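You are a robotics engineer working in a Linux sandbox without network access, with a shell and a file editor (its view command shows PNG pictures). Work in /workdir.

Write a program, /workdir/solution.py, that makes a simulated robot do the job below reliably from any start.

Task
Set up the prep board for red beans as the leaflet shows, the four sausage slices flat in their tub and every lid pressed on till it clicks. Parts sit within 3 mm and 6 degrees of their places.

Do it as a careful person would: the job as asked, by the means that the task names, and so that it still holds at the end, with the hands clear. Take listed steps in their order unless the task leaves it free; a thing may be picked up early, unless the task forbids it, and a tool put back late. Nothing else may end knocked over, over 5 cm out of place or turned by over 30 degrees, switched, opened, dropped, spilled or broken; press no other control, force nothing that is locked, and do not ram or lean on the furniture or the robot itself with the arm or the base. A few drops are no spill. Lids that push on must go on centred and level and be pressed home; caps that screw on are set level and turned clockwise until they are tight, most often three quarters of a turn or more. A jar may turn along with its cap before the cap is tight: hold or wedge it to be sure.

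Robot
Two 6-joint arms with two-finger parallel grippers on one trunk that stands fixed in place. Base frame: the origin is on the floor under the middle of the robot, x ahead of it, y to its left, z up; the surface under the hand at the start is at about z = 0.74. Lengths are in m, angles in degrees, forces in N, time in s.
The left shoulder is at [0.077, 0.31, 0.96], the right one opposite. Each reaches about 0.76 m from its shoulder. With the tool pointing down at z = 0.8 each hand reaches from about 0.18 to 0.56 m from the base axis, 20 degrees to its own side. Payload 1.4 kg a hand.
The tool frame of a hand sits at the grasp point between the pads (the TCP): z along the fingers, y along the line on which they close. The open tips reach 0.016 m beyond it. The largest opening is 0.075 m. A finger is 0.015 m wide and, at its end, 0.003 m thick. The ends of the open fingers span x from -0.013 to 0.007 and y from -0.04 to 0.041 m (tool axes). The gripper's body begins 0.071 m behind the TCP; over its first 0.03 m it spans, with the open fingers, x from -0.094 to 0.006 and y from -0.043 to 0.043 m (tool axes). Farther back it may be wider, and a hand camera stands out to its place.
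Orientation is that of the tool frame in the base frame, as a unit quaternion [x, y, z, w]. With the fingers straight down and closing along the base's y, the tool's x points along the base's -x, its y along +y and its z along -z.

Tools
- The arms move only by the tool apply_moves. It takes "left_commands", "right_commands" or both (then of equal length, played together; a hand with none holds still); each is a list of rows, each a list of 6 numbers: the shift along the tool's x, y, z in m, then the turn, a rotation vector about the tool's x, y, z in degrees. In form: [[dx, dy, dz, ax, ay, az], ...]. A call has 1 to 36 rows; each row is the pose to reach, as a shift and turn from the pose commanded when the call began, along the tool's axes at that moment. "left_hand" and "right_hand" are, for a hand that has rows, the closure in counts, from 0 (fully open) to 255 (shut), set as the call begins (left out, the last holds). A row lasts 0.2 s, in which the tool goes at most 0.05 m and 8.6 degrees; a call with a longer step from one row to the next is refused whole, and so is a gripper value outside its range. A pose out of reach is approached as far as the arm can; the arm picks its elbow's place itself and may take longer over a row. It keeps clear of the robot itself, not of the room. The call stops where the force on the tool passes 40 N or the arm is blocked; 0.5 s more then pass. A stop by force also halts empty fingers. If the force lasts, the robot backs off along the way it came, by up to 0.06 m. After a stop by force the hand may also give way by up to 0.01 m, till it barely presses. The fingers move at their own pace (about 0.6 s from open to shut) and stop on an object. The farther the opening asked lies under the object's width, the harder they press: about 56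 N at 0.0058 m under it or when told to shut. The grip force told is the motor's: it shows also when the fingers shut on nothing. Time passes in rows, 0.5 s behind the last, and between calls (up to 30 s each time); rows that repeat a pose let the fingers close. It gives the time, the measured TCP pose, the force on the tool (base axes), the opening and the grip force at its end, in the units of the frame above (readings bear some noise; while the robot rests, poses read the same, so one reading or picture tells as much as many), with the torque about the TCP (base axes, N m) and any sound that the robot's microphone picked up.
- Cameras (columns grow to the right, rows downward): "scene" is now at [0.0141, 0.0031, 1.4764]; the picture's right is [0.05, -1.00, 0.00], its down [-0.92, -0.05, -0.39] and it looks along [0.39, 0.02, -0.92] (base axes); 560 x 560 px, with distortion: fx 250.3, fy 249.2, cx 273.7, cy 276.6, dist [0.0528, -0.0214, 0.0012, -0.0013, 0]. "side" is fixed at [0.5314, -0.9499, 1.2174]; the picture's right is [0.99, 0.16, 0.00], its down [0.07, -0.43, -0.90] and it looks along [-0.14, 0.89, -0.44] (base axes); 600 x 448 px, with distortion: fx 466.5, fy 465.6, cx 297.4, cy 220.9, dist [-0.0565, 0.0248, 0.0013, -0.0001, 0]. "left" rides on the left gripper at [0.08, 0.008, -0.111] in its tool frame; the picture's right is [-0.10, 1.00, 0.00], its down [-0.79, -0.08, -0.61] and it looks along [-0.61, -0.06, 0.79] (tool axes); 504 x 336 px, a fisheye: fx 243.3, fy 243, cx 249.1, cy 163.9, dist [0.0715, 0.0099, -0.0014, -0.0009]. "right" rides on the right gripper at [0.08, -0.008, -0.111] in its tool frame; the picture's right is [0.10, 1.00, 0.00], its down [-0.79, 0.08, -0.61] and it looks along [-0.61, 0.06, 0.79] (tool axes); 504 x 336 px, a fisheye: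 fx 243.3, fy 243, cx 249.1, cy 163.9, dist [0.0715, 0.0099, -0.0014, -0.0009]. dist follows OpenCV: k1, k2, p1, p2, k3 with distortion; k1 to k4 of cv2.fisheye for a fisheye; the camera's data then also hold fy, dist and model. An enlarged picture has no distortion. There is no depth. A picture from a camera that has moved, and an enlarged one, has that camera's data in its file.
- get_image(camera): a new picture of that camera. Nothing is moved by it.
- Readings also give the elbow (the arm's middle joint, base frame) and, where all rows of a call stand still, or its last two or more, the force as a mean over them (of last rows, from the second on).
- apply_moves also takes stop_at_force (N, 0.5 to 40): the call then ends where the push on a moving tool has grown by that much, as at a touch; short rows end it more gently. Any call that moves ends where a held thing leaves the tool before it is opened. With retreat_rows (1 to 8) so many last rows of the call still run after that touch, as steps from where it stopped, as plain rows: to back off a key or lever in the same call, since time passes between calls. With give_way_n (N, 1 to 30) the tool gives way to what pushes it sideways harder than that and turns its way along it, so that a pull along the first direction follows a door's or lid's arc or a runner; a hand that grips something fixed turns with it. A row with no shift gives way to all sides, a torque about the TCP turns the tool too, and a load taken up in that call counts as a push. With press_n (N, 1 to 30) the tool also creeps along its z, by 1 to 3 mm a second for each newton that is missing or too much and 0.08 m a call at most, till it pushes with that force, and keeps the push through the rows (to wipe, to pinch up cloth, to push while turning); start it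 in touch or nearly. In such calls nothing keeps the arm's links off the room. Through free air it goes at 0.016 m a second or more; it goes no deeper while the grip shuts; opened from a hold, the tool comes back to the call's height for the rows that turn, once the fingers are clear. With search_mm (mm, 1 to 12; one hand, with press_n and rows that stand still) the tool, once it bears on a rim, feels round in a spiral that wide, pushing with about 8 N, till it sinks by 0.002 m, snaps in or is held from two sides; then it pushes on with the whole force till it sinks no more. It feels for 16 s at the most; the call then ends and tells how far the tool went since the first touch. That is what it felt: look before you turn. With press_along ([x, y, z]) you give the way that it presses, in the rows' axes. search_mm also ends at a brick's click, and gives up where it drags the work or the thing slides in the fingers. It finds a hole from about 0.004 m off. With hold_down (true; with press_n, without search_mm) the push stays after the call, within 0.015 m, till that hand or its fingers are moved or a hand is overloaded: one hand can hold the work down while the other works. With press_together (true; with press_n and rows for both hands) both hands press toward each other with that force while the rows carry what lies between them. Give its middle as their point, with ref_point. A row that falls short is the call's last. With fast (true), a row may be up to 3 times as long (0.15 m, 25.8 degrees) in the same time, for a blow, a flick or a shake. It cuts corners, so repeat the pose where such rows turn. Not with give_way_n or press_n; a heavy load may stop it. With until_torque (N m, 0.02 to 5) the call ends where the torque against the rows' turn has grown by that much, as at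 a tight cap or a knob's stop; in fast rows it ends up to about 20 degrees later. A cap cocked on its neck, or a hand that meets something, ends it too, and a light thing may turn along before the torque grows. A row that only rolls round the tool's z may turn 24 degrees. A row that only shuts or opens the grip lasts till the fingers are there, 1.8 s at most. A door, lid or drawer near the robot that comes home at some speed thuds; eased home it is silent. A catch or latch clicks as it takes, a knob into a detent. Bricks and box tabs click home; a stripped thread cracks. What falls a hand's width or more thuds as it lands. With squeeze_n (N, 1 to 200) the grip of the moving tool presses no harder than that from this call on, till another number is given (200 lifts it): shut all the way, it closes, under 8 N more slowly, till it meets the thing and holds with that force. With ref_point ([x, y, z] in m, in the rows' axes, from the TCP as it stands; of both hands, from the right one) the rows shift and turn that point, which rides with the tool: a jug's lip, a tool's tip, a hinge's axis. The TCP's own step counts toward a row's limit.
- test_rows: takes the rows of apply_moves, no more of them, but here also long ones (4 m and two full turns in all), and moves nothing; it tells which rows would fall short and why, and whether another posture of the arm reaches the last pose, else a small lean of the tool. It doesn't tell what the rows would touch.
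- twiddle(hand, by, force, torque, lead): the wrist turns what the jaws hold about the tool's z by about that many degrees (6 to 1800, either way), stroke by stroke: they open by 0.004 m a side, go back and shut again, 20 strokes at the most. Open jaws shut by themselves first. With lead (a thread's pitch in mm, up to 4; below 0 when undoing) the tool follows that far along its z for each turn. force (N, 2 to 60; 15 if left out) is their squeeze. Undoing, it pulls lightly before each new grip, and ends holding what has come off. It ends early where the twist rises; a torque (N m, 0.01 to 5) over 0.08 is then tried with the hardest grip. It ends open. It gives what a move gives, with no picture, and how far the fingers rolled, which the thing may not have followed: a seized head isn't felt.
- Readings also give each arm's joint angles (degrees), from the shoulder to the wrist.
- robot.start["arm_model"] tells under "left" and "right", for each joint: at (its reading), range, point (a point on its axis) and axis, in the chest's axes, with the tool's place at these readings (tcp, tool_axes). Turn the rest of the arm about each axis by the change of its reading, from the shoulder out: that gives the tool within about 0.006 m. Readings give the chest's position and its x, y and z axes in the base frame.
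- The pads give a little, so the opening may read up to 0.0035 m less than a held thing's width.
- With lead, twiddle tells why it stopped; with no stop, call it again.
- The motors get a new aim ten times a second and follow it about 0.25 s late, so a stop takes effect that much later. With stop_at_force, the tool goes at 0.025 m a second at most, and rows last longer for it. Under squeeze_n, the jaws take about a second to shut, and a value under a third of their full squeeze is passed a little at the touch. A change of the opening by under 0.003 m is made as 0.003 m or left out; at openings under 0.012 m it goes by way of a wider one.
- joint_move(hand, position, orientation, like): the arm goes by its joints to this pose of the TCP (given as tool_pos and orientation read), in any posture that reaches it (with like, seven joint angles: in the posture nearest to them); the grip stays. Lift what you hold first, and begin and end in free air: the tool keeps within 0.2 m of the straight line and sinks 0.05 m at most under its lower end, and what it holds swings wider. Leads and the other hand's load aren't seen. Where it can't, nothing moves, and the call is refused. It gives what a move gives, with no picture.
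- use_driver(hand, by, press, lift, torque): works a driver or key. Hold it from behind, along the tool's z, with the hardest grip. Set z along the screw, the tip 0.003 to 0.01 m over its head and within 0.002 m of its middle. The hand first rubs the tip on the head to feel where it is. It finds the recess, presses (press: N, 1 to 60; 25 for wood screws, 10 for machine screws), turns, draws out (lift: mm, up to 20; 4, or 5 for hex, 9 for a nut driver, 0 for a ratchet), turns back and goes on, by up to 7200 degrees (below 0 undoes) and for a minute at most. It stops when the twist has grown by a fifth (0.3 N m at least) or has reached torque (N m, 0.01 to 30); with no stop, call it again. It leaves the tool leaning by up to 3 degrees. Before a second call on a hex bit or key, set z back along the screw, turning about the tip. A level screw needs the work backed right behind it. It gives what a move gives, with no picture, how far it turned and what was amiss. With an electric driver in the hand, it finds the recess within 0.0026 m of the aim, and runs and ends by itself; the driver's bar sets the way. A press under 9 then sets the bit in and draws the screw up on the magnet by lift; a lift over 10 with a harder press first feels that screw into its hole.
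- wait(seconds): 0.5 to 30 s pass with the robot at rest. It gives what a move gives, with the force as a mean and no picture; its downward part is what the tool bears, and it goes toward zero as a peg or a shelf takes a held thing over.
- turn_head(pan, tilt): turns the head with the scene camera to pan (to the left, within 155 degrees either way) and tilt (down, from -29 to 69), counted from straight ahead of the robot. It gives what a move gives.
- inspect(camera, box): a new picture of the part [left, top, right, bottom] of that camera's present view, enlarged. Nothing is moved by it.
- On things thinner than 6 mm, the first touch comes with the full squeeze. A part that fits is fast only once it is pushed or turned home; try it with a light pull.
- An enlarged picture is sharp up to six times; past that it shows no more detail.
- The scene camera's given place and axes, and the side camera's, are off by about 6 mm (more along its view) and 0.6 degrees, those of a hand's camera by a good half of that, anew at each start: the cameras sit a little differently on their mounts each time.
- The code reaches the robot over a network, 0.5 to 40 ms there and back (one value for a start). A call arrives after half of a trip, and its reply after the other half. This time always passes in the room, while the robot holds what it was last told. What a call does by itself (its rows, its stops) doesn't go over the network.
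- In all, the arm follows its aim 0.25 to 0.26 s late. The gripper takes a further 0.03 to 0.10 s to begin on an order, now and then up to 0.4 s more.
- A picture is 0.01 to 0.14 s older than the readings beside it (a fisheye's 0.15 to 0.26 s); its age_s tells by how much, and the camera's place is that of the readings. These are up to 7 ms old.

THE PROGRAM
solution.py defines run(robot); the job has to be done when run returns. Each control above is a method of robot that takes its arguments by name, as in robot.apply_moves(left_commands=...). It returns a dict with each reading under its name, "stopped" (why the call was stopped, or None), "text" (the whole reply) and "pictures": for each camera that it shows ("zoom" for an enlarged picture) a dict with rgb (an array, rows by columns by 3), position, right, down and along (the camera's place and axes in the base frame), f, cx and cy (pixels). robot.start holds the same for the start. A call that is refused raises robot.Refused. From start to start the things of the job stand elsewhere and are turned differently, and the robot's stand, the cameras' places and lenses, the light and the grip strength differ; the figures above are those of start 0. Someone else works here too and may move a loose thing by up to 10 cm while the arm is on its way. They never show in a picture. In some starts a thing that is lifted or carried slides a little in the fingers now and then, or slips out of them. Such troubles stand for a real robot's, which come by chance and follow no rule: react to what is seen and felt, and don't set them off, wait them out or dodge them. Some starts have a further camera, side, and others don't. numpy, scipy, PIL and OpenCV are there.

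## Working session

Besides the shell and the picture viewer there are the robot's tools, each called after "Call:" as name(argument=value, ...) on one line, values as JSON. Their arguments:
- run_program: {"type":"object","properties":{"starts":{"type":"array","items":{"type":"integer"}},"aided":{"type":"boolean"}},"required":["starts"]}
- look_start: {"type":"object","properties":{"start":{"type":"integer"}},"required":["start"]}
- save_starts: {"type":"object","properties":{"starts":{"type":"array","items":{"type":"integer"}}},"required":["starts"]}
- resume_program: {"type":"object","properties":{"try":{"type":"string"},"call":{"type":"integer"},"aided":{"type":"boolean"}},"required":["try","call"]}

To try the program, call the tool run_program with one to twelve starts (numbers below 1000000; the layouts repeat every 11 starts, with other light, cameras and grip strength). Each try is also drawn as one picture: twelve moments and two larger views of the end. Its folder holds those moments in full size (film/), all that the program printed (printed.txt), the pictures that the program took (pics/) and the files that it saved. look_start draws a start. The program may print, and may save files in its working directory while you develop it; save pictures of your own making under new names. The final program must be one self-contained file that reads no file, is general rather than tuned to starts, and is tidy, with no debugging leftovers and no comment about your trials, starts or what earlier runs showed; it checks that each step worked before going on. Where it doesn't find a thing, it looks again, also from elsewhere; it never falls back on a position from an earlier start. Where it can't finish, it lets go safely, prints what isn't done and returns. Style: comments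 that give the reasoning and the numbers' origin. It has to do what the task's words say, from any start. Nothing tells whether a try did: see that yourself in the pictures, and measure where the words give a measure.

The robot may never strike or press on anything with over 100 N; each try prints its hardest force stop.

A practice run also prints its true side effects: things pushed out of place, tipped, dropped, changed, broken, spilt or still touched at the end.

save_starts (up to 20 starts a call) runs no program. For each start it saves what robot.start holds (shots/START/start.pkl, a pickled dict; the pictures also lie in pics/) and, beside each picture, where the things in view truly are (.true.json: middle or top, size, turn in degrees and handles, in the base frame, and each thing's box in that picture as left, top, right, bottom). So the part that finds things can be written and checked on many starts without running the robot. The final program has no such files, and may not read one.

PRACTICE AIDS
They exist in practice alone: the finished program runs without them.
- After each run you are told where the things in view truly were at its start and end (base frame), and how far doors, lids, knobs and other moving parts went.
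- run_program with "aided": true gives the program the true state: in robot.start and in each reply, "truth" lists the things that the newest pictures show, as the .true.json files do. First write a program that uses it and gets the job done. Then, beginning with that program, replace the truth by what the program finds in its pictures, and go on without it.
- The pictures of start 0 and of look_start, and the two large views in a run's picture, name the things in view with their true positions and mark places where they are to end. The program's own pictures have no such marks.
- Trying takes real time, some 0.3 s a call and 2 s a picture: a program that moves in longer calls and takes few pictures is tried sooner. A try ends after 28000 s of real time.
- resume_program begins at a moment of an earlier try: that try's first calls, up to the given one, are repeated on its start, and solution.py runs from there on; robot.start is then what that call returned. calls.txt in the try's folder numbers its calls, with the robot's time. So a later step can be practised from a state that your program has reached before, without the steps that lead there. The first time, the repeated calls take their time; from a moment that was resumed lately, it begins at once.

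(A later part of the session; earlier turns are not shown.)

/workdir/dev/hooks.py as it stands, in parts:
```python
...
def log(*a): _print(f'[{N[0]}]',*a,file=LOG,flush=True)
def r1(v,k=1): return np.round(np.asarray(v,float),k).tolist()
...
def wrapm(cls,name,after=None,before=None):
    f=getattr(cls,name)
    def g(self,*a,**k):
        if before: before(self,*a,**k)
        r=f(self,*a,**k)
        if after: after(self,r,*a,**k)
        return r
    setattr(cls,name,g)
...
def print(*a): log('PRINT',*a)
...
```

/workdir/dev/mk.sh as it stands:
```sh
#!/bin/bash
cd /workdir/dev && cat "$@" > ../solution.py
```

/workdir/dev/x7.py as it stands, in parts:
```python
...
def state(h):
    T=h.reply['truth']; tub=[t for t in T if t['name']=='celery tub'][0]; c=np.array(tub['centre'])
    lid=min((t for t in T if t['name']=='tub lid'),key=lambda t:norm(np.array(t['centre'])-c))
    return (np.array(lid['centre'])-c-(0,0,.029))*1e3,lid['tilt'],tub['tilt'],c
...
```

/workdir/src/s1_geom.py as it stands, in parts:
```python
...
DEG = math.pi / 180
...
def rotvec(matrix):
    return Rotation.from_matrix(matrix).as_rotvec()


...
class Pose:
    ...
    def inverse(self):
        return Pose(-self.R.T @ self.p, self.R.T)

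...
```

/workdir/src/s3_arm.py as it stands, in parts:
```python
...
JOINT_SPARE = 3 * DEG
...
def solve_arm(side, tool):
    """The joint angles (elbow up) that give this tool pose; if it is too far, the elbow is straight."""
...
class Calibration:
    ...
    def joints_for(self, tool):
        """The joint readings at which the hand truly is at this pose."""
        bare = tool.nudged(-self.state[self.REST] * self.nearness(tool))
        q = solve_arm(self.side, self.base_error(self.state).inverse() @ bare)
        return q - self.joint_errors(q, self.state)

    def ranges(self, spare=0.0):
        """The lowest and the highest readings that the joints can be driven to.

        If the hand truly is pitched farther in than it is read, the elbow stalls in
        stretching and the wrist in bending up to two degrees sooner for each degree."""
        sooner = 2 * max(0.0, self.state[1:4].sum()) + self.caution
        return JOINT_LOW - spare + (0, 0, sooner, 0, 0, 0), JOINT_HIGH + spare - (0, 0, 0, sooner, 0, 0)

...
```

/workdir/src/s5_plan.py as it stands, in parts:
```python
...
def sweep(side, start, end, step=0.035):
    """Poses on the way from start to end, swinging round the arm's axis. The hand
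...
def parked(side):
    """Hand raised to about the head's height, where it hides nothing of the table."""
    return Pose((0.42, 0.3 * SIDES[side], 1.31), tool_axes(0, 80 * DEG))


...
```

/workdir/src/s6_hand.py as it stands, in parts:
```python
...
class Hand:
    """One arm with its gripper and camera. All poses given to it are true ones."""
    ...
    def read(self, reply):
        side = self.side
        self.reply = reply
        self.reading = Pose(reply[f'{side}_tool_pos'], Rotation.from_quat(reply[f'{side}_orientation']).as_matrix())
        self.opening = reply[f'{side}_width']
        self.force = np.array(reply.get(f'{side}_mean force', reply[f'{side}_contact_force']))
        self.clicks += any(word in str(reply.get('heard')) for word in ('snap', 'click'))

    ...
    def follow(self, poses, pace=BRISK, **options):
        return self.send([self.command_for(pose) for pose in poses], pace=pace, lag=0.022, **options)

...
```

Call:
run_program(starts=[1101,2203,3305,4407,5509,6611,7713,8815,9917,11019,12121], aided=false)

```text
start 1101: the program ran to its end; ended at 1256 s after 600 calls; force stops 0; side effects: none; picture: runs/041_start1101/film.png
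truly, at the start (base frame, m): prep board middle [0.567, 0.129, 0.751], turned -90.0 degrees; celery tub middle [0.424, 0.383, 0.77], turned 139.0 degrees; pepper tub middle [0.387, 0.503, 0.77], turned 14.0 degrees; onion tub middle [0.686, 0.367, 0.77], turned -16.0 degrees; sausage tub middle [0.373, 0.243, 0.77], turned 48.0 degrees; cajun seasoning jar middle [0.47, 0.537, 0.768], turned 66.0 degrees; black pepper jar middle [0.503, 0.392, 0.768], turned 152.0 degrees; bouillon jar middle [0.5, 0.46, 0.768], turned -15.0 degrees; thyme jar middle [0.688, 0.041, 0.768], turned -123.0 degrees; thick sausage slice middle [0.337, 0.139, 0.746], turned 9.0 degrees; thick sausage slice middle [0.694, 0.161, 0.746], turned 26.0 degrees; thick sausage slice middle [0.356, -0.111, 0.746], turned 59.0 degrees; thick sausage slice middle [0.429, -0.405, 0.746], turned 142.0 degrees; tub lid middle [0.675, -0.1, 0.747], turned 106.0 degrees; tub lid middle [0.684, -0.248, 0.747], turned -145.0 degrees; tub lid middle [0.791, -0.363, 0.747], turned 68.0 degrees
truly, at the end (base frame, m): prep board middle [0.567, 0.129, 0.751], turned -90.0 degrees; celery tub middle [0.609, 0.25, 0.778], turned 129.0 degrees; pepper tub middle [0.61, 0.169, 0.778], turned -48.0 degrees; onion tub middle [0.61, 0.089, 0.778], turned -67.0 degrees; sausage tub middle [0.61, 0.009, 0.778], turned 58.0 degrees; cajun seasoning jar middle [0.531, 0.25, 0.776], turned -90.0 degrees; black pepper jar middle [0.531, 0.168, 0.776], turned -89.0 degrees; bouillon jar middle [0.532, 0.09, 0.776], turned -91.0 degrees; thyme jar middle [0.53, 0.009, 0.776], turned -91.0 degrees; thick sausage slice middle [0.61, 0.008, 0.771], turned 48.0 degrees; thick sausage slice middle [0.609, 0.01, 0.783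], turned 3.0 degrees; thick sausage slice middle [0.611, 0.01, 0.796], turned 79.0 degrees; thick sausage slice middle [0.611, 0.009, 0.758], turned -178.0 degrees; tub lid middle [0.609, 0.25, 0.807], turned 176.0 degrees; tub lid middle [0.61, 0.169, 0.807], turned -75.0 degrees; tub lid middle [0.61, 0.089, 0.807], turned 107.0 degrees
Trouble: the left hand stopped in row 10 (left hand): the held thing left the tool.

start 2203: the program ran to its end; ended at 1027 s after 508 calls; force stops 0; side effects: none; picture: runs/041_start2203/film.png
truly, at the start (base frame, m): prep board middle [0.449, -0.002, 0.751], turned 6.0 degrees; celery tub middle [0.694, 0.233, 0.77], turned 101.0 degrees; pepper tub middle [0.363, 0.323, 0.77], turned 133.0 degrees; onion tub middle [0.664, 0.383, 0.77], turned 155.0 degrees; sausage tub middle [0.462, 0.158, 0.77], turned -29.0 degrees; cajun seasoning jar middle [0.511, 0.308, 0.768], turned 41.0 degrees; black pepper jar middle [0.692, 0.145, 0.768], turned -93.0 degrees; bouillon jar middle [0.459, 0.495, 0.768], turned -171.0 degrees; thyme jar middle [0.364, 0.194, 0.768], turned 41.0 degrees; thick sausage slice middle [0.553, -0.261, 0.75], turned -85.0 degrees; thick sausage slice middle [0.585, -0.352, 0.746], turned -8.0 degrees; thick sausage slice middle [0.39, -0.283, 0.746], turned -80.0 degrees; thick sausage slice middle [0.673, -0.024, 0.746], turned -40.0 degrees; tub lid middle [0.674, -0.238, 0.747], turned 115.0 degrees; tub lid middle [0.751, -0.393, 0.747], turned 78.0 degrees; tub lid middle [0.444, -0.392, 0.747], turned 35.0 degrees
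truly, at the end (base frame, m): prep board middle [0.449, -0.002, 0.751], turned 6.0 degrees; celery tub middle [0.325, 0.029, 0.778], turned 57.0 degrees; pepper tub middle [0.404, 0.036, 0.778], turned 133.0 degrees; onion tub middle [0.484, 0.044, 0.778], turned 135.0 degrees; sausage tub middle [0.564, 0.052, 0.778], turned -39.0 degrees; cajun seasoning jar middle [0.334, -0.05, 0.776], turned 6.0 degrees; black pepper jar middle [0.413, -0.042, 0.776], turned 6.0 degrees; bouillon jar middle [0.492, -0.033, 0.776], turned 6.0 degrees; thyme jar middle [0.571, -0.025, 0.776], turned 5.0 degrees; thick sausage slice middle [0.563, 0.051, 0.796], turned -42.0 degrees; thick sausage slice middle [0.565, 0.051, 0.783], turned 42.0 degrees; thick sausage slice middle [0.564, 0.054, 0.758], turned -89.0 degrees; thick sausage slice middle [0.563, 0.052, 0.771], turned -39.0 degrees; tub lid middle [0.325, 0.029, 0.807], turned 145.0 degrees; tub lid middle [0.404, 0.036, 0.807], turned 108.0 degrees; tub lid middle [0.484, 0.044, 0.807], turned 55.0 degrees

start 3305: the program ran to its end; ended at 1245 s after 594 calls; force stops 0; side effects: none; picture: runs/041_start3305/film.png
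truly, at the start (base frame, m): prep board middle [0.453, 0.022, 0.751], turned 37.0 degrees; celery tub middle [0.663, 0.318, 0.77], turned 38.0 degrees; pepper tub middle [0.561, 0.249, 0.77], turned -141.0 degrees; onion tub middle [0.538, 0.357, 0.77], turned -160.0 degrees; sausage tub middle [0.472, 0.273, 0.77], turned -167.0 degrees; cajun seasoning jar middle [0.398, 0.339, 0.768], turned 22.0 degrees; black pepper jar middle [0.446, 0.475, 0.768], turned 69.0 degrees; bouillon jar middle [0.742, 0.253, 0.768], turned 134.0 degrees; thyme jar middle [0.368, 0.256, 0.768], turned -134.0 degrees; thick sausage slice middle [0.613, -0.198, 0.746], turned 172.0 degrees; thick sausage slice middle [0.519, -0.42, 0.746], turned -109.0 degrees; thick sausage slice middle [0.51, -0.263, 0.751], turned 134.0 degrees; thick sausage slice middle [0.299, -0.291, 0.746], turned 102.0 degrees; tub lid middle [0.692, -0.366, 0.747], turned -21.0 degrees; tub lid middle [0.528, -0.546, 0.747], turned 9.0 degrees; tub lid middle [0.419, -0.481, 0.747], turned 50.0 degrees
truly, at the end (base frame, m): prep board middle [0.453, 0.022, 0.751], turned 37.0 degrees; celery tub middle [0.331, -0.015, 0.778], turned -11.0 degrees; pepper tub middle [0.395, 0.033, 0.778], turned 129.0 degrees; onion tub middle [0.46, 0.081, 0.778], turned -149.0 degrees; sausage tub middle [0.523, 0.127, 0.778], turned -146.0 degrees; cajun seasoning jar middle [0.378, -0.077, 0.776], turned 37.0 degrees; black pepper jar middle [0.441, -0.03, 0.776], turned 35.0 degrees; bouillon jar middle [0.505, 0.017, 0.776], turned 39.0 degrees; thyme jar middle [0.57, 0.064, 0.776], turned 36.0 degrees; thick sausage slice middle [0.523, 0.127, 0.758], turned -39.0 degrees; thick sausage slice middle [0.522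, 0.13, 0.796], turned -50.0 degrees; thick sausage slice middle [0.523, 0.128, 0.783], turned -116.0 degrees; thick sausage slice middle [0.524, 0.127, 0.771], turned 163.0 degrees; tub lid middle [0.331, -0.015, 0.807], turned 29.0 degrees; tub lid middle [0.395, 0.033, 0.807], turned 79.0 degrees; tub lid middle [0.46, 0.081, 0.807], turned 120.0 degrees
Trouble: the red tub is not where it was.

start 4407: the program ran to its end; ended at 1130 s after 544 calls; force stops 0; side effects: none; picture: runs/041_start4407/film.png
truly, at the start (base frame, m): prep board middle [0.438, 0.044, 0.751], turned -172.0 degrees; celery tub middle [0.696, 0.233, 0.77], turned -139.0 degrees; pepper tub middle [0.4, 0.33, 0.77], turned 59.0 degrees; onion tub middle [0.563, -0.146, 0.77], turned 4.0 degrees; sausage tub middle [0.634, 0.423, 0.77], turned -8.0 degrees; cajun seasoning jar middle [0.382, 0.194, 0.768], turned 164.0 degrees; black pepper jar middle [0.615, 0.208, 0.768], turned 22.0 degrees; bouillon jar middle [0.565, 0.351, 0.768], turned 18.0 degrees; thyme jar middle [0.531, 0.21, 0.768], turned -24.0 degrees; thick sausage slice middle [0.523, -0.488, 0.746], turned 78.0 degrees; thick sausage slice middle [0.29, -0.276, 0.746], turned -121.0 degrees; thick sausage slice middle [0.442, -0.305, 0.75], turned -135.0 degrees; thick sausage slice middle [0.431, -0.125, 0.746], turned 170.0 degrees; tub lid middle [0.644, -0.267, 0.747], turned -14.0 degrees; tub lid middle [0.751, -0.373, 0.747], turned -35.0 degrees; tub lid middle [0.387, -0.481, 0.747], turned 43.0 degrees
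truly, at the end (base frame, m): prep board middle [0.438, 0.044, 0.751], turned -172.0 degrees; celery tub middle [0.563, 0.019, 0.778], turned -158.0 degrees; pepper tub middle [0.484, 0.009, 0.778], turned 50.0 degrees; onion tub middle [0.405, -0.002, 0.778], turned 15.0 degrees; sausage tub middle [0.325, -0.013, 0.778], turned -67.0 degrees; cajun seasoning jar middle [0.552, 0.097, 0.776], turned -171.0 degrees; black pepper jar middle [0.473, 0.085, 0.776], turned -172.0 degrees; bouillon jar middle [0.394, 0.075, 0.776], turned -173.0 degrees; thyme jar middle [0.315, 0.065, 0.776], turned -173.0 degrees; thick sausage slice middle [0.325, -0.014, 0.758], turned 128.0 degrees; thick sausage slice middle [0.325, -0.015, 0.783], turned -161.0 degrees; thick sausage slice middle [0.325, -0.013, 0.796], turned -75.0 degrees; thick sausage slice middle [0.325, -0.013, 0.771], turned 180.0 degrees; tub lid middle [0.563, 0.019, 0.807], turned 16.0 degrees; tub lid middle [0.484, 0.009, 0.807], turned -4.0 degrees; tub lid middle [0.405, -0.002, 0.807], turned 88.0 degrees
Trouble: the red tub is not where it was.
Trouble: the left hand stopped in row 13 (left hand): the held thing left the tool.

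start 5509: the program ran to its end; ended at 1384 s after 655 calls; force stops 0; side effects: none; picture: runs/041_start5509/film.png
truly, at the start (base frame, m): prep board middle [0.514, -0.135, 0.751], turned -94.0 degrees; celery tub middle [0.582, 0.08, 0.77], turned 179.0 degrees; pepper tub middle [0.521, 0.341, 0.77], turned -35.0 degrees; onion tub middle [0.353, 0.129, 0.77], turned -142.0 degrees; sausage tub middle [0.469, 0.117, 0.77], turned 102.0 degrees; cajun seasoning jar middle [0.32, 0.236, 0.768], turned 97.0 degrees; black pepper jar middle [0.558, 0.16, 0.768], turned -146.0 degrees; bouillon jar middle [0.667, 0.222, 0.768], turned -5.0 degrees; thyme jar middle [0.508, 0.254, 0.768], turned -37.0 degrees; thick sausage slice middle [0.747, -0.425, 0.746], turned -60.0 degrees; thick sausage slice middle [0.332, -0.344, 0.746], turned 25.0 degrees; thick sausage slice middle [0.435, -0.531, 0.746], turned 90.0 degrees; thick sausage slice middle [0.358, -0.003, 0.746], turned -89.0 degrees; tub lid middle [0.611, -0.369, 0.747], turned -88.0 degrees; tub lid middle [0.497, -0.652, 0.747], turned 45.0 degrees; tub lid middle [0.608, -0.65, 0.747], turned 83.0 degrees
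truly, at the end (base frame, m): prep board middle [0.514, -0.135, 0.751], turned -94.0 degrees; celery tub middle [0.565, -0.018, 0.778], turned 178.0 degrees; pepper tub middle [0.56, -0.098, 0.778], turned -125.0 degrees; onion tub middle [0.554, -0.178, 0.778], turned -153.0 degrees; sausage tub middle [0.547, -0.259, 0.778], turned 111.0 degrees; cajun seasoning jar middle [0.486, -0.014, 0.776], turned -95.0 degrees; black pepper jar middle [0.48, -0.093, 0.776], turned -94.0 degrees; bouillon jar middle [0.476, -0.172, 0.776], turned -94.0 degrees; thyme jar middle [0.47, -0.253, 0.776], turned -93.0 degrees; thick sausage slice middle [0.547, -0.258, 0.758], turned -49.0 degrees; thick sausage slice middle [0.547, -0.258, 0.796], turned 75.0 degrees; thick sausage slice middle [0.546, -0.258, 0.783], turned 120.0 degrees; thick sausage slice middle [0.546, -0.258, 0.771], turned -159.0 degrees; tub lid middle [0.565, -0.018, 0.807], turned -29.0 degrees; tub lid middle [0.56, -0.098, 0.807], turned 145.0 degrees; tub lid middle [0.554, -0.178, 0.807], turned 173.0 degrees
Trouble: the green lid is not where it was.

start 6611: the program ran to its end; ended at 1035 s after 492 calls; force stops 0; side effects: none; picture: runs/041_start6611/film.png
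truly, at the start (base frame, m): prep board middle [0.515, 0.129, 0.751], turned -91.0 degrees; celery tub middle [0.547, 0.467, 0.77], turned -88.0 degrees; pepper tub middle [0.704, 0.358, 0.77], turned -99.0 degrees; onion tub middle [0.661, 0.087, 0.77], turned 171.0 degrees; sausage tub middle [0.665, 0.484, 0.77], turned 124.0 degrees; cajun seasoning jar middle [0.539, 0.341, 0.768], turned 148.0 degrees; black pepper jar middle [0.362, 0.289, 0.768], turned -154.0 degrees; bouillon jar middle [0.407, 0.439, 0.768], turned 152.0 degrees; thyme jar middle [0.666, 0.206, 0.768], turned 4.0 degrees; thick sausage slice middle [0.356, -0.288, 0.746], turned 159.0 degrees; thick sausage slice middle [0.357, 0.043, 0.746], turned 145.0 degrees; thick sausage slice middle [0.657, -0.032, 0.746], turned -80.0 degrees; thick sausage slice middle [0.357, -0.212, 0.746], turned -132.0 degrees; tub lid middle [0.604, -0.127, 0.747], turned -92.0 degrees; tub lid middle [0.632, -0.434, 0.747], turned 105.0 degrees; tub lid middle [0.452, -0.359, 0.747], turned -108.0 degrees
truly, at the end (base frame, m): prep board middle [0.515, 0.129, 0.751], turned -91.0 degrees; celery tub middle [0.56, 0.249, 0.778], turned -68.0 degrees; pepper tub middle [0.558, 0.169, 0.778], turned -139.0 degrees; onion tub middle [0.557, 0.088, 0.778], turned 142.0 degrees; sausage tub middle [0.554, 0.008, 0.778], turned 54.0 degrees; cajun seasoning jar middle [0.482, 0.249, 0.776], turned -90.0 degrees; black pepper jar middle [0.479, 0.169, 0.776], turned -91.0 degrees; bouillon jar middle [0.479, 0.09, 0.776], turned -91.0 degrees; thyme jar middle [0.476, 0.011, 0.776], turned -90.0 degrees; thick sausage slice middle [0.554, 0.008, 0.758], turned -121.0 degrees; thick sausage slice middle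 [0.554, 0.009, 0.796], turned 155.0 degrees; thick sausage slice middle [0.554, 0.009, 0.783], turned -60.0 degrees; thick sausage slice middle [0.553, 0.007, 0.771], turned -112.0 degrees; tub lid middle [0.56, 0.249, 0.807], turned 39.0 degrees; tub lid middle [0.558, 0.169, 0.807], turned 165.0 degrees; tub lid middle [0.557, 0.088, 0.807], turned -57.0 degrees

start 7713: the program ran to its end; ended at 1080 s after 527 calls; force stops 0; side effects: none; picture: runs/041_start7713/film.png
truly, at the start (base frame, m): prep board middle [0.431, -0.012, 0.751], turned -176.0 degrees; celery tub middle [0.343, 0.364, 0.77], turned 56.0 degrees; pepper tub middle [0.366, 0.14, 0.77], turned -16.0 degrees; onion tub middle [0.707, 0.389, 0.77], turned -75.0 degrees; sausage tub middle [0.49, 0.407, 0.77], turned -149.0 degrees; cajun seasoning jar middle [0.476, 0.198, 0.768], turned -157.0 degrees; black pepper jar middle [0.76, 0.238, 0.768], turned -154.0 degrees; bouillon jar middle [0.668, 0.069, 0.768], turned -45.0 degrees; thyme jar middle [0.639, 0.278, 0.768], turned -116.0 degrees; thick sausage slice middle [0.516, -0.517, 0.746], turned 40.0 degrees; thick sausage slice middle [0.664, -0.119, 0.746], turned 72.0 degrees; thick sausage slice middle [0.617, -0.29, 0.746], turned 154.0 degrees; thick sausage slice middle [0.304, -0.309, 0.746], turned 83.0 degrees; tub lid middle [0.563, -0.445, 0.747], turned 89.0 degrees; tub lid middle [0.735, -0.446, 0.747], turned -49.0 degrees; tub lid middle [0.393, -0.471, 0.747], turned 68.0 degrees
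truly, at the end (base frame, m): prep board middle [0.431, -0.012, 0.751], turned -176.0 degrees; celery tub middle [0.554, -0.045, 0.778], turned -44.0 degrees; pepper tub middle [0.474, -0.05, 0.778], turned -66.0 degrees; onion tub middle [0.395, -0.057, 0.778], turned -135.0 degrees; sausage tub middle [0.314, -0.062, 0.778], turned -158.0 degrees; cajun seasoning jar middle [0.548, 0.033, 0.776], turned -176.0 degrees; black pepper jar middle [0.468, 0.026, 0.776], turned -176.0 degrees; bouillon jar middle [0.388, 0.022, 0.776], turned -176.0 degrees; thyme jar middle [0.309, 0.017, 0.776], turned -173.0 degrees; thick sausage slice middle [0.314, -0.061, 0.771], turned 90.0 degrees; thick sausage slice middle [0.315, -0.062, 0.758], turned 102.0 degrees; thick sausage slice middle [0.313, -0.065, 0.796], turned -166.0 degrees; thick sausage slice middle [0.314, -0.062, 0.783], turned 63.0 degrees; tub lid middle [0.554, -0.045, 0.807], turned 129.0 degrees; tub lid middle [0.474, -0.05, 0.807], turned -10.0 degrees; tub lid middle [0.395, -0.057, 0.807], turned 108.0 degrees
Trouble: the green tub is not where it was.

start 8815: the program ran to its end; ended at 1060 s after 509 calls; force stops 0; side effects: none; picture: runs/041_start8815/film.png
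truly, at the start (base frame, m): prep board middle [0.457, -0.002, 0.751], turned -6.0 degrees; celery tub middle [0.506, 0.371, 0.77], turned -66.0 degrees; pepper tub middle [0.375, 0.213, 0.77], turned 59.0 degrees; onion tub middle [0.615, 0.158, 0.77], turned -8.0 degrees; sausage tub middle [0.724, 0.371, 0.77], turned -94.0 degrees; cajun seasoning jar middle [0.527, 0.173, 0.768], turned -42.0 degrees; black pepper jar middle [0.512, 0.477, 0.768], turned 97.0 degrees; bouillon jar middle [0.292, 0.267, 0.768], turned -121.0 degrees; thyme jar middle [0.642, 0.364, 0.768], turned -57.0 degrees; thick sausage slice middle [0.464, -0.4, 0.746], turned 6.0 degrees; thick sausage slice middle [0.647, -0.153, 0.746], turned -140.0 degrees; thick sausage slice middle [0.384, -0.144, 0.746], turned 126.0 degrees; thick sausage slice middle [0.536, -0.244, 0.75], turned 87.0 degrees; tub lid middle [0.282, -0.265, 0.747], turned -134.0 degrees; tub lid middle [0.676, -0.396, 0.747], turned -102.0 degrees; tub lid middle [0.734, -0.506, 0.747], turned 86.0 degrees
truly, at the end (base frame, m): prep board middle [0.457, -0.002, 0.751], turned -6.0 degrees; celery tub middle [0.342, 0.051, 0.778], turned -86.0 degrees; pepper tub middle [0.422, 0.043, 0.778], turned 68.0 degrees; onion tub middle [0.502, 0.037, 0.778], turned -29.0 degrees; sausage tub middle [0.581, 0.029, 0.778], turned -104.0 degrees; cajun seasoning jar middle [0.333, -0.026, 0.776], turned -2.0 degrees; black pepper jar middle [0.414, -0.033, 0.776], turned -6.0 degrees; bouillon jar middle [0.493, -0.042, 0.776], turned -6.0 degrees; thyme jar middle [0.573, -0.05, 0.776], turned -7.0 degrees; thick sausage slice middle [0.582, 0.03, 0.771], turned 56.0 degrees; thick sausage slice middle [0.582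, 0.029, 0.758], turned -149.0 degrees; thick sausage slice middle [0.583, 0.029, 0.783], turned 156.0 degrees; thick sausage slice middle [0.581, 0.029, 0.796], turned 117.0 degrees; tub lid middle [0.342, 0.051, 0.807], turned 167.0 degrees; tub lid middle [0.422, 0.043, 0.807], turned -82.0 degrees; tub lid middle [0.502, 0.037, 0.807], turned 125.0 degrees

start 9917: the program ran to its end; ended at 1118 s after 565 calls; force stops 0; side effects: none; picture: runs/041_start9917/film.png
truly, at the start (base frame, m): prep board middle [0.516, -0.118, 0.751], turned -89.0 degrees; celery tub middle [0.595, 0.295, 0.77], turned -165.0 degrees; pepper tub middle [0.412, 0.343, 0.77], turned -20.0 degrees; onion tub middle [0.505, 0.123, 0.77], turned -128.0 degrees; sausage tub middle [0.367, 0.144, 0.77], turned 83.0 degrees; cajun seasoning jar middle [0.682, 0.12, 0.768], turned 19.0 degrees; black pepper jar middle [0.727, 0.255, 0.768], turned 12.0 degrees; bouillon jar middle [0.64, -0.052, 0.768], turned 109.0 degrees; thyme jar middle [0.356, 0.034, 0.768], turned -19.0 degrees; thick sausage slice middle [0.364, -0.515, 0.746], turned 147.0 degrees; thick sausage slice middle [0.314, -0.176, 0.746], turned -150.0 degrees; thick sausage slice middle [0.601, -0.327, 0.746], turned -169.0 degrees; thick sausage slice middle [0.255, -0.303, 0.746], turned -113.0 degrees; tub lid middle [0.332, -0.254, 0.747], turned 10.0 degrees; tub lid middle [0.613, -0.468, 0.747], turned 44.0 degrees; tub lid middle [0.482, -0.523, 0.747], turned 89.0 degrees
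truly, at the end (base frame, m): prep board middle [0.516, -0.118, 0.751], turned -89.0 degrees; celery tub middle [0.557, 0.004, 0.778], turned 145.0 degrees; pepper tub middle [0.558, -0.076, 0.778], turned -70.0 degrees; onion tub middle [0.558, -0.157, 0.778], turned -128.0 degrees; sausage tub middle [0.56, -0.237, 0.778], turned 33.0 degrees; cajun seasoning jar middle [0.479, 0.002, 0.776], turned -89.0 degrees; black pepper jar middle [0.48, -0.077, 0.776], turned -89.0 degrees; bouillon jar middle [0.481, -0.158, 0.776], turned -90.0 degrees; thyme jar middle [0.41, -0.242, 0.768], turned -178.0 degrees; thick sausage slice middle [0.56, -0.237, 0.758], turned 177.0 degrees; thick sausage slice middle [0.558, -0.237, 0.771], turned 150.0 degrees; thick sausage slice middle [0.561, -0.237, 0.783], turned -119.0 degrees; thick sausage slice middle [0.558, -0.237, 0.796], turned -42.0 degrees; tub lid middle [0.557, 0.004, 0.807], turned -11.0 degrees; tub lid middle [0.558, -0.076, 0.807], turned 134.0 degrees; tub lid middle [0.558, -0.157, 0.807], turned 179.0 degrees
Trouble: the label of the brown jar is not where it was thought to be.
Trouble: the right hand falls short.
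Trouble: the right hand falls short.
Trouble: the right hand falls short.
Trouble: the right hand falls short.
Trouble: the right hand falls short.
Trouble: the right hand falls short.
Trouble: the right hand falls short.
Trouble: the right hand falls short.
Trouble: the right hand falls short.
Trouble: the right hand falls short.
Trouble: the right hand falls short.
Trouble: the right hand falls short.
Trouble: the right hand falls short.
Trouble: the right hand falls short.
Trouble: the right hand falls short.
Trouble: the right hand falls short.
Trouble: the right hand falls short.
Trouble: the right hand falls short.
Trouble: the right hand falls short.
Trouble: the right hand falls short.
Trouble: the right hand falls short.
Trouble: the right hand falls short.
Trouble: the right hand falls short.
Trouble: the right hand falls short.
Trouble: the right hand falls short.
Trouble: the right hand falls short.
Trouble: the right hand falls short.
Trouble: the right hand falls short.
Trouble: the right hand falls short.
Trouble: the right hand falls short.
Trouble: the right hand falls short.
Trouble: the right hand falls short.
Not done: the brown jar is not in its place.

start 11019: the program ran to its end; ended at 1195 s after 597 calls; force stops 0; side effects: none; picture: runs/041_start11019/film.png
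truly, at the start (base frame, m): prep board middle [0.448, 0.09, 0.751], turned 175.0 degrees; celery tub middle [0.784, 0.444, 0.77], turned -166.0 degrees; pepper tub middle [0.677, 0.241, 0.77], turned 61.0 degrees; onion tub middle [0.392, 0.373, 0.77], turned 46.0 degrees; sausage tub middle [0.458, 0.511, 0.77], turned -140.0 degrees; cajun seasoning jar middle [0.643, 0.602, 0.768], turned 180.0 degrees; black pepper jar middle [0.468, 0.242, 0.768], turned 80.0 degrees; bouillon jar middle [0.396, 0.593, 0.768], turned -67.0 degrees; thyme jar middle [0.667, 0.096, 0.768], turned -63.0 degrees; thick sausage slice middle [0.562, -0.411, 0.746], turned 172.0 degrees; thick sausage slice middle [0.536, -0.166, 0.75], turned 131.0 degrees; thick sausage slice middle [0.667, 0.026, 0.746], turned 44.0 degrees; thick sausage slice middle [0.417, -0.253, 0.746], turned 114.0 degrees; tub lid middle [0.707, -0.073, 0.747], turned 36.0 degrees; tub lid middle [0.687, -0.379, 0.747], turned -133.0 degrees; tub lid middle [0.531, -0.308, 0.747], turned 60.0 degrees
truly, at the end (base frame, m): prep board middle [0.448, 0.09, 0.751], turned 175.0 degrees; celery tub middle [0.565, 0.038, 0.778], turned -146.0 degrees; pepper tub middle [0.485, 0.045, 0.778], turned 41.0 degrees; onion tub middle [0.405, 0.052, 0.778], turned 79.0 degrees; sausage tub middle [0.324, 0.06, 0.778], turned -163.0 degrees; cajun seasoning jar middle [0.57, 0.116, 0.776], turned 175.0 degrees; black pepper jar middle [0.491, 0.122, 0.776], turned 176.0 degrees; bouillon jar middle [0.411, 0.13, 0.776], turned 175.0 degrees; thyme jar middle [0.332, 0.136, 0.776], turned 175.0 degrees; thick sausage slice middle [0.325, 0.06, 0.758], turned -138.0 degrees; thick sausage slice middle [0.325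, 0.059, 0.796], turned 162.0 degrees; thick sausage slice middle [0.323, 0.059, 0.783], turned 8.0 degrees; thick sausage slice middle [0.324, 0.059, 0.771], turned 104.0 degrees; tub lid middle [0.565, 0.038, 0.807], turned 35.0 degrees; tub lid middle [0.485, 0.045, 0.807], turned -122.0 degrees; tub lid middle [0.405, 0.052, 0.807], turned 60.0 degrees
Trouble: the left hand stopped in row 5 (left hand): the held thing left the tool.
Trouble: the right hand stopped in row 10 (right hand): the held thing left the tool.

start 12121: the program ran to its end; ended at 1074 s after 531 calls; force stops 0; side effects: none; picture: runs/041_start12121/film.png
truly, at the start (base frame, m): prep board middle [0.509, 0.085, 0.751], turned -88.0 degrees; celery tub middle [0.7, 0.425, 0.77], turned 104.0 degrees; pepper tub middle [0.361, 0.31, 0.77], turned -113.0 degrees; onion tub middle [0.65, 0.196, 0.77], turned -100.0 degrees; sausage tub middle [0.593, 0.528, 0.77], turned -93.0 degrees; cajun seasoning jar middle [0.726, 0.52, 0.768], turned -44.0 degrees; black pepper jar middle [0.499, 0.332, 0.768], turned 87.0 degrees; bouillon jar middle [0.606, 0.375, 0.768], turned -6.0 degrees; thyme jar middle [0.494, 0.497, 0.768], turned 91.0 degrees; thick sausage slice middle [0.496, -0.301, 0.746], turned 7.0 degrees; thick sausage slice middle [0.366, 0.076, 0.746], turned -150.0 degrees; thick sausage slice middle [0.419, -0.144, 0.746], turned -47.0 degrees; thick sausage slice middle [0.294, 0.109, 0.746], turned -83.0 degrees; tub lid middle [0.657, -0.123, 0.747], turned 29.0 degrees; tub lid middle [0.641, -0.389, 0.747], turned -145.0 degrees; tub lid middle [0.38, -0.379, 0.747], turned -17.0 degrees
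truly, at the end (base frame, m): prep board middle [0.51, 0.085, 0.751], turned -88.0 degrees; celery tub middle [0.548, 0.207, 0.778], turned 65.0 degrees; pepper tub middle [0.549, 0.126, 0.778], turned -142.0 degrees; onion tub middle [0.553, 0.046, 0.778], turned -150.0 degrees; sausage tub middle [0.557, -0.033, 0.778], turned -180.0 degrees; cajun seasoning jar middle [0.469, 0.203, 0.776], turned -89.0 degrees; black pepper jar middle [0.473, 0.124, 0.776], turned -87.0 degrees; bouillon jar middle [0.476, 0.044, 0.776], turned -87.0 degrees; thyme jar middle [0.478, -0.036, 0.776], turned -88.0 degrees; thick sausage slice middle [0.556, -0.033, 0.783], turned 91.0 degrees; thick sausage slice middle [0.557, -0.034, 0.796], turned -157.0 degrees; thick sausage slice middle [0.557, -0.033, 0.771], turned -4.0 degrees; thick sausage slice middle [0.557, -0.035, 0.758], turned -119.0 degrees; tub lid middle [0.548, 0.207, 0.807], turned 40.0 degrees; tub lid middle [0.549, 0.126, 0.807], turned -94.0 degrees; tub lid middle [0.553, 0.046, 0.807], turned 73.0 degrees
Trouble: the yellow lid is not where it was.
```

View /workdir/runs/041_start9917/film.png

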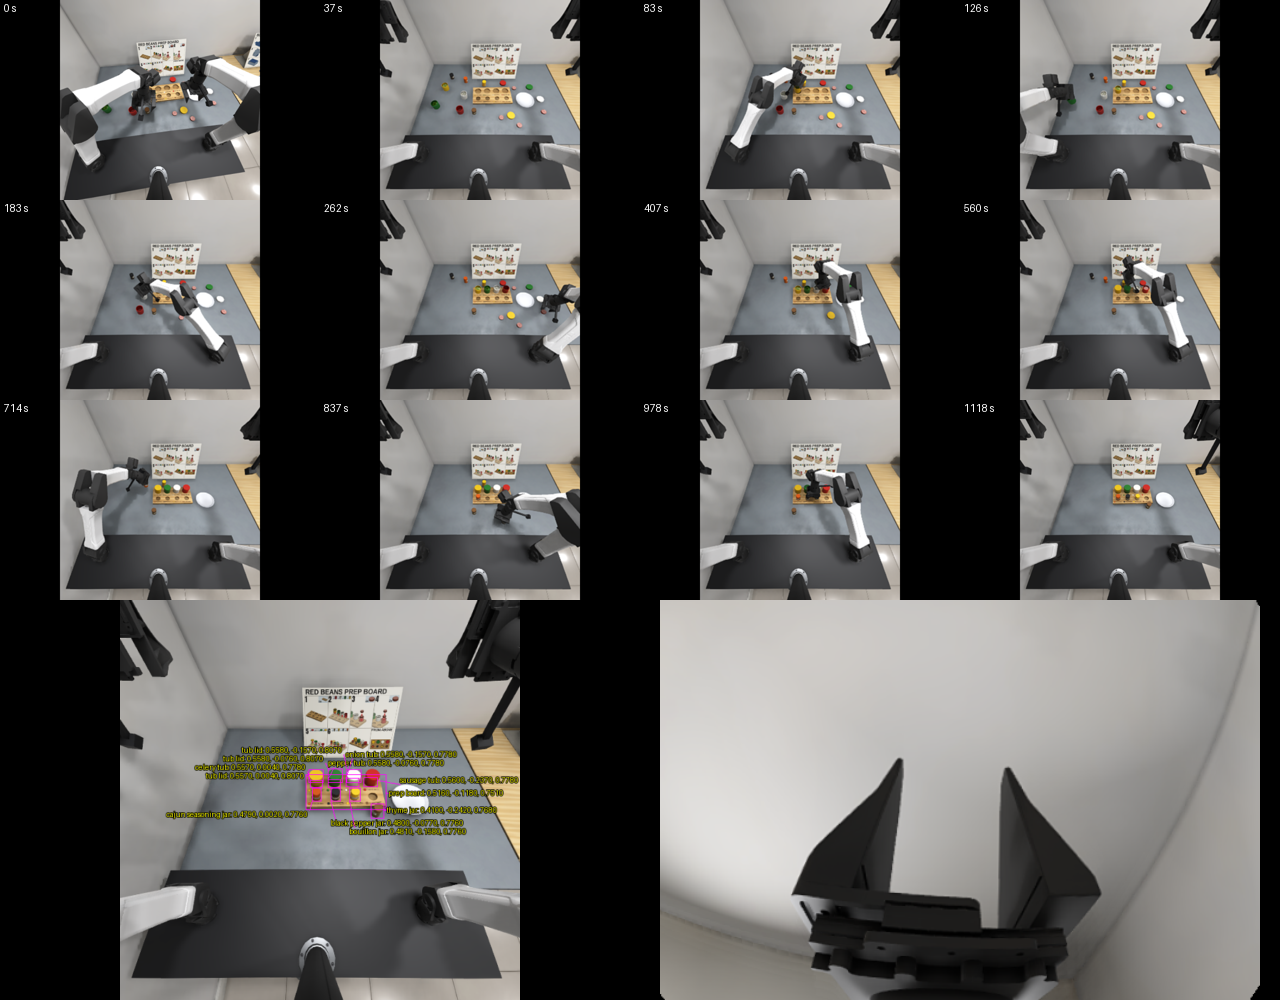

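```bash
cd /workdir/runs/041_start9917; ls | head; ls pics | tail -5; sed -n '500,540p' calls.txt | cut -c1-200; cp /workdir/solution.py /workdir/dev/final_041.py
```

```text
calls.txt
film
film.png
pics
printed.txt
solution.py
569_right.png
575_zoom.json
575_zoom.png
579_right.json
579_right.png
500 1011.9 s apply_moves
501 1011.9 s get_image
502 1014.5 s apply_moves
503 1014.5 s inspect
504 1016.1 s apply_moves
505 1017.4 s apply_moves
506 1017.4 s inspect
507 1019.0 s apply_moves
508 1020.1 s apply_moves
509 1021.2 s apply_moves
510 1022.7 s apply_moves
511 1023.9 s apply_moves
512 1025.3 s apply_moves
513 1026.8 s apply_moves
514 1028.3 s apply_moves
515 1030.4 s apply_moves
516 1032.1 s apply_moves
517 1032.1 s get_image
518 1034.9 s apply_moves
519 1036.2 s apply_moves
520 1037.5 s apply_moves
521 1038.8 s apply_moves
522 1040.2 s apply_moves
523 1040.2 s inspect
524 1041.4 s apply_moves
525 1043.5 s apply_moves
526 1048.8 s apply_moves
527 1048.8 s get_image
528 1051.6 s apply_moves
529 1052.8 s apply_moves
530 1054.3 s apply_moves
531 1055.4 s apply_moves
532 1057.0 s apply_moves
533 1058.9 s apply_moves
534 1064.6 s apply_moves
535 1066.3 s apply_moves
536 1068.1 s apply_moves
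537 1069.8 s apply_moves
538 1071.5 s apply_moves
539 1073.2 s apply_moves
540 1074.9 s apply_moves
```

```bash
cd /workdir/dev; cat >> hooks.py <<'E'
def _stall(h,what):
    log('  STALL',what,'joints',h.reply[h.side+'_joint angles'],'model',r1(solve_arm(h.side,h.reading)/DEG),'cmd',r1(solve_arm(h.side,h.command)/DEG),'at',h.reading.p,'ranges',r1(np.array(h.calibration.ranges(JOINT_SPARE))/DEG),'state',r1(h.calibration.state[:6]/DEG),h.reply['text'][:100].replace('\n',' ') if h.reply['stopped'] else '')
wrapm(Hand,'stall',None,_stall)
_pr=plan_route
def plan_route(hand,goal,room):
    r=_pr(hand,goal,room)
    if r: log('  route',len(r),[r1(hand.calibration.joints_for(p)/DEG,0) for p in (r[0],r[len(r)//2],r[-1])])
    return r
E
./mk.sh ../src/s*.py hooks.py
```

```text
(no output)
```

Call:
run_program(starts=[9917], aided=true)

```text
start 9917: the program ran to its end; ended at 1047 s after 514 calls; force stops 0; side effects: none; picture: runs/042_start9917/film.png
truly, at the start (base frame, m): prep board middle [0.516, -0.118, 0.751], turned -89.0 degrees; celery tub middle [0.595, 0.295, 0.77], turned -165.0 degrees; pepper tub middle [0.412, 0.343, 0.77], turned -20.0 degrees; onion tub middle [0.505, 0.123, 0.77], turned -128.0 degrees; sausage tub middle [0.367, 0.144, 0.77], turned 83.0 degrees; cajun seasoning jar middle [0.682, 0.12, 0.768], turned 19.0 degrees; black pepper jar middle [0.727, 0.255, 0.768], turned 12.0 degrees; bouillon jar middle [0.64, -0.052, 0.768], turned 109.0 degrees; thyme jar middle [0.356, 0.034, 0.768], turned -19.0 degrees; thick sausage slice middle [0.364, -0.515, 0.746], turned 147.0 degrees; thick sausage slice middle [0.314, -0.176, 0.746], turned -150.0 degrees; thick sausage slice middle [0.601, -0.327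, 0.746], turned -169.0 degrees; thick sausage slice middle [0.255, -0.303, 0.746], turned -113.0 degrees; tub lid middle [0.332, -0.254, 0.747], turned 10.0 degrees; tub lid middle [0.613, -0.468, 0.747], turned 44.0 degrees; tub lid middle [0.482, -0.523, 0.747], turned 89.0 degrees
truly, at the end (base frame, m): prep board middle [0.516, -0.118, 0.751], turned -89.0 degrees; celery tub middle [0.557, 0.003, 0.778], turned 144.0 degrees; pepper tub middle [0.558, -0.076, 0.778], turned -70.0 degrees; onion tub middle [0.559, -0.157, 0.778], turned -128.0 degrees; sausage tub middle [0.561, -0.237, 0.778], turned 33.0 degrees; cajun seasoning jar middle [0.479, 0.003, 0.776], turned -89.0 degrees; black pepper jar middle [0.48, -0.079, 0.776], turned -89.0 degrees; bouillon jar middle [0.48, -0.158, 0.776], turned -90.0 degrees; thyme jar middle [0.482, -0.238, 0.776], turned -89.0 degrees; thick sausage slice middle [0.56, -0.237, 0.758], turned 177.0 degrees; thick sausage slice middle [0.559, -0.237, 0.796], turned 151.0 degrees; thick sausage slice middle [0.559, -0.237, 0.771], turned -119.0 degrees; thick sausage slice middle [0.56, -0.236, 0.783], turned 68.0 degrees; tub lid middle [0.557, 0.003, 0.807], turned -11.0 degrees; tub lid middle [0.558, -0.076, 0.807], turned 134.0 degrees; tub lid middle [0.559, -0.157, 0.807], turned 179.0 degrees
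```

```bash
cd /workdir/dev; cat > x13.py <<'E'

def run(robot):
    np.set_printoptions(precision=3,suppress=True,linewidth=200)
    s=robot.start; h=Hand(robot,'right')
    def show(tag):
        r=h.reply; print(tag,'pos',h.reading.p,'joints',r['right_joint angles'],'model',(solve_arm('right',h.reading)/DEG).round(1),'elbow',r['right_elbow'],'F',r['right_contact_force'],r.get('stopped'))
    show('start'); print(s['text'][:900])
    print('parked',(solve_arm('right',parked('right'))/DEG).round(1))
    r=robot.apply_moves(right_commands=[[0]*6]*3); h.read(r); show('hold'); print(r['text'][:500])
    print([ (j['range'],j['at']) for j in s.get('arm_model',{}).get('right',{}).get('joints',[])])
E
./mk.sh ../src/s*.py x13.py; sed -n '533,537p' ../runs/041_start9917/calls.txt; head -3 ../runs/041_start9917/calls.txt
```

```text
533 1058.9 s apply_moves
534 1064.6 s apply_moves
535 1066.3 s apply_moves
536 1068.1 s apply_moves
537 1069.8 s apply_moves
1 5.8 s apply_moves
2 10.3 s apply_moves
3 11.4 s turn_head
```

Call:
resume_program(try="041_start9917", call=534)

```text
start 9917: the program ran to its end; ended at 1066 s after 1 calls; force stops 0; side effects: none; picture: runs/043_start9917/film.png
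truly, at the start (base frame, m): prep board middle [0.516, -0.118, 0.751], turned -89.0 degrees; celery tub middle [0.595, 0.295, 0.77], turned -165.0 degrees; pepper tub middle [0.412, 0.343, 0.77], turned -20.0 degrees; onion tub middle [0.505, 0.123, 0.77], turned -128.0 degrees; sausage tub middle [0.367, 0.144, 0.77], turned 83.0 degrees; cajun seasoning jar middle [0.682, 0.12, 0.768], turned 19.0 degrees; black pepper jar middle [0.727, 0.255, 0.768], turned 12.0 degrees; bouillon jar middle [0.64, -0.052, 0.768], turned 109.0 degrees; thyme jar middle [0.356, 0.034, 0.768], turned -19.0 degrees; thick sausage slice middle [0.364, -0.515, 0.746], turned 147.0 degrees; thick sausage slice middle [0.314, -0.176, 0.746], turned -150.0 degrees; thick sausage slice middle [0.601, -0.327, 0.746], turned -169.0 degrees; thick sausage slice middle [0.255, -0.303, 0.746], turned -113.0 degrees; tub lid middle [0.332, -0.254, 0.747], turned 10.0 degrees; tub lid middle [0.613, -0.468, 0.747], turned 44.0 degrees; tub lid middle [0.482, -0.523, 0.747], turned 89.0 degrees
truly, at the end (base frame, m): prep board middle [0.516, -0.118, 0.751], turned -89.0 degrees; celery tub middle [0.557, 0.004, 0.778], turned 145.0 degrees; pepper tub middle [0.558, -0.076, 0.778], turned -70.0 degrees; onion tub middle [0.558, -0.157, 0.778], turned -128.0 degrees; sausage tub middle [0.56, -0.237, 0.778], turned 33.0 degrees; cajun seasoning jar middle [0.479, 0.002, 0.776], turned -89.0 degrees; black pepper jar middle [0.48, -0.077, 0.776], turned -89.0 degrees; bouillon jar middle [0.481, -0.158, 0.776], turned -90.0 degrees; thyme jar middle [0.41, -0.242, 0.768], turned -178.0 degrees; thick sausage slice middle [0.56, -0.237, 0.758], turned 177.0 degrees; thick sausage slice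 middle [0.558, -0.237, 0.771], turned 150.0 degrees; thick sausage slice middle [0.561, -0.237, 0.783], turned -119.0 degrees; thick sausage slice middle [0.558, -0.237, 0.796], turned -42.0 degrees; tub lid middle [0.557, 0.004, 0.807], turned -11.0 degrees; tub lid middle [0.558, -0.076, 0.807], turned 134.0 degrees; tub lid middle [0.558, -0.157, 0.807], turned 179.0 degrees
start pos [ 0.427 -0.263  1.307] joints [10.4, -12.0, 0.0, 70.6, 42.8, 100.6, 1.3] model [ 10.4 -11.9  70.4  42.9  10.6   1.4] elbow [0.0261, -0.3061, 1.218] F [-0.8, 0.0, -1.9] None
time: 1064.6
left_tool_pos: [0.421, 0.3015, 1.3221]
left_orientation: [-0.005, 0.748, -0.033, 0.662]
left_contact_force: [-0.8, 0.4, -0.1]
left_mean force: [-0.01, 0.02, -0.35]
left_ft_torque: [0.01, -0.01, 0.01]
left_width: 0.075
left_grip_force: 0.1
left_joint angles: [-3.1, -15.1, 0.0, 73.4, 38.6, 84.5, 2.5]
left_elbow: [0.011, 0.2971, 1.2151]
right_tool_pos: [0.4266, -0.2631, 1.3074]
right_orientation: [-0.002, 0.773, -0.007, 0.635]
right_contact_force: [-0.8, 0.0, -1.9]
right_mean force: [-0.62, 0.28, -1.21]
right_ft_torque: [0.04, 0.02, -0.03]
right_width: 0.053
right_grip_force: 0.0
right_joint angles: [10.4, -12.0, 0.0, 70.6, 42.8, 100.6, 1.3]
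right_elbow: [0.0261, -0.3061, 1.218]
right joints allow a turn about the tool's z of: [110.0, -120.0]
chest position: [-0.0, -0.0, 0.9598]
chest axes: [[1.0, 0.0, 0.0], [0.0, 1.0, 0.0], [0.0, 0.0, 1.0]]
head pan, tilt: [0.1, 58.1]
parked [  0.  -14.5  72.9  41.6  -0.    0. ]
hold pos [ 0.427 -0.263  1.308] joints [10.4, -12.0, 0.0, 70.5, 42.8, 100.6, 1.3] model [ 10.4 -12.1  70.7  42.6  10.6   1.3] elbow [0.0261, -0.3061, 1.218] F [-0.6, -0.6, -0.2] None
time: 1065.7
left_tool_pos: [0.421, 0.3015, 1.3221]
left_orientation: [-0.005, 0.748, -0.033, 0.662]
left_contact_force: [0.0, 0.2, -0.7]
left_mean force: [0.3, 0.29, -0.32]
left_ft_torque: [-0.02, 0.02, -0.01]
left_width: 0.075
left_grip_force: 0.1
left_joint angles: [-3.1, -15.1, 0.0, 73.4, 38.6, 84.5, 2.5]
left_elbow: [0.011, 0.2971, 1.2151]
right_tool_pos: [0.4266, -0.2632, 1.3075]
right_orientation: [-0.002, 0.772, -0.007, 0.636]
right_contact_force: [-0.6, -0.6, -0.2]
right_mean force: [-0
[]
```

```bash
cd /workdir/dev; grep -A1 "route" ../runs/042_start9917/log.txt | grep -B1 "r send.*z=1.3" | tail -4 | cut -c1-250; grep -h "stopped\|falls short" -r ../runs/03[6-9]*/log.txt ../runs/04*/log.txt | sed -E 's/\[[0-9]+\] //; s/row [0-9]+/row N/' | sort | uniq -c | cut -c1-200; cat > x13.py <<'E'

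def run(robot):
    s=robot.start
    for k in ('right_tool_pos','right_orientation','right_joint angles','stopped'): print(k,s.get(k))
    print([l for l in s['text'].split('\n') if l.split(':')[0] not in s])
E
./mk.sh ../src/s*.py x13.py; ls -a ../runs/041_start9917
```

```text
[438]   r send n=16 t=889.7 {'pace': 0.035, 'lag': 0.022, 'rest': 5} op=None z=1.3109 err=[1.9, -0.7, 0.9, -0.1, 0.1, 0.1] F=[-0.5, 0.2, -0.8] w=0.075 g=0.2 
--
[509]   route 15 [[5.0, 34.0, 90.0, 53.0, -5.0, -43.0], [-5.0, -1.0, 90.0, 53.0, -21.0, -21.0], [0.0, -14.0, 74.0, 41.0, -1.0, 2.0]]
[510]   r send n=14 t=1046.9 {'pace': 0.035, 'lag': 0.022, 'rest': 5} op=None z=1.3098 err=[3.8, 0.7, -0.2, -0.4, 0.7, 0.2] F=[-0.6, -0.2, -1.2] w=0.075 g=0.0 
      1 PRINT T the right hand stopped in row N (right hand): the held thing left the tool
      4 PRINT Trouble: the left hand stopped in row N (left hand): the held thing left the tool.
      1 PRINT Trouble: the right hand falls short.
      3 PRINT Trouble: the right hand stopped in row N (right hand): the held thing left the tool.
.
..
calls.txt
film
film.png
pics
printed.txt
solution.py
```

```bash
cd /workdir/dev; cat > x13.py <<'E'

def run(robot):
    np.set_printoptions(precision=3,suppress=True,linewidth=200)
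    s=robot.start; h=Hand(robot,'right')
    def show(tag):
        r=h.reply; print(tag,r['time'],h.reading.p,(solve_arm('right',h.reading)/DEG).round(1),'F',r['right_contact_force'],r.get('stopped'),[l for l in r['text'].split('\n') if l.split(':')[0] not in r and 'head' not in l and 'allow' not in l])
    show('start')
    poses=sweep('right',h.reading,parked('right'))
    print(len(poses),[(solve_arm('right',p)/DEG).round().tolist() for p in poses[::2]])
    steps=[h.command.inverse()@p for p in poses]; rows=[[*st.p,*np.degrees(rotvec(st.R))] for st in steps]
    print(robot.test_rows(right_commands=rows)['text'][:700])
    try: h.follow(poses,rest=5)
    except Trouble as t: print(t)
    show('parked')
E
./mk.sh ../src/s*.py x13.py
```

```text
(no output)
```

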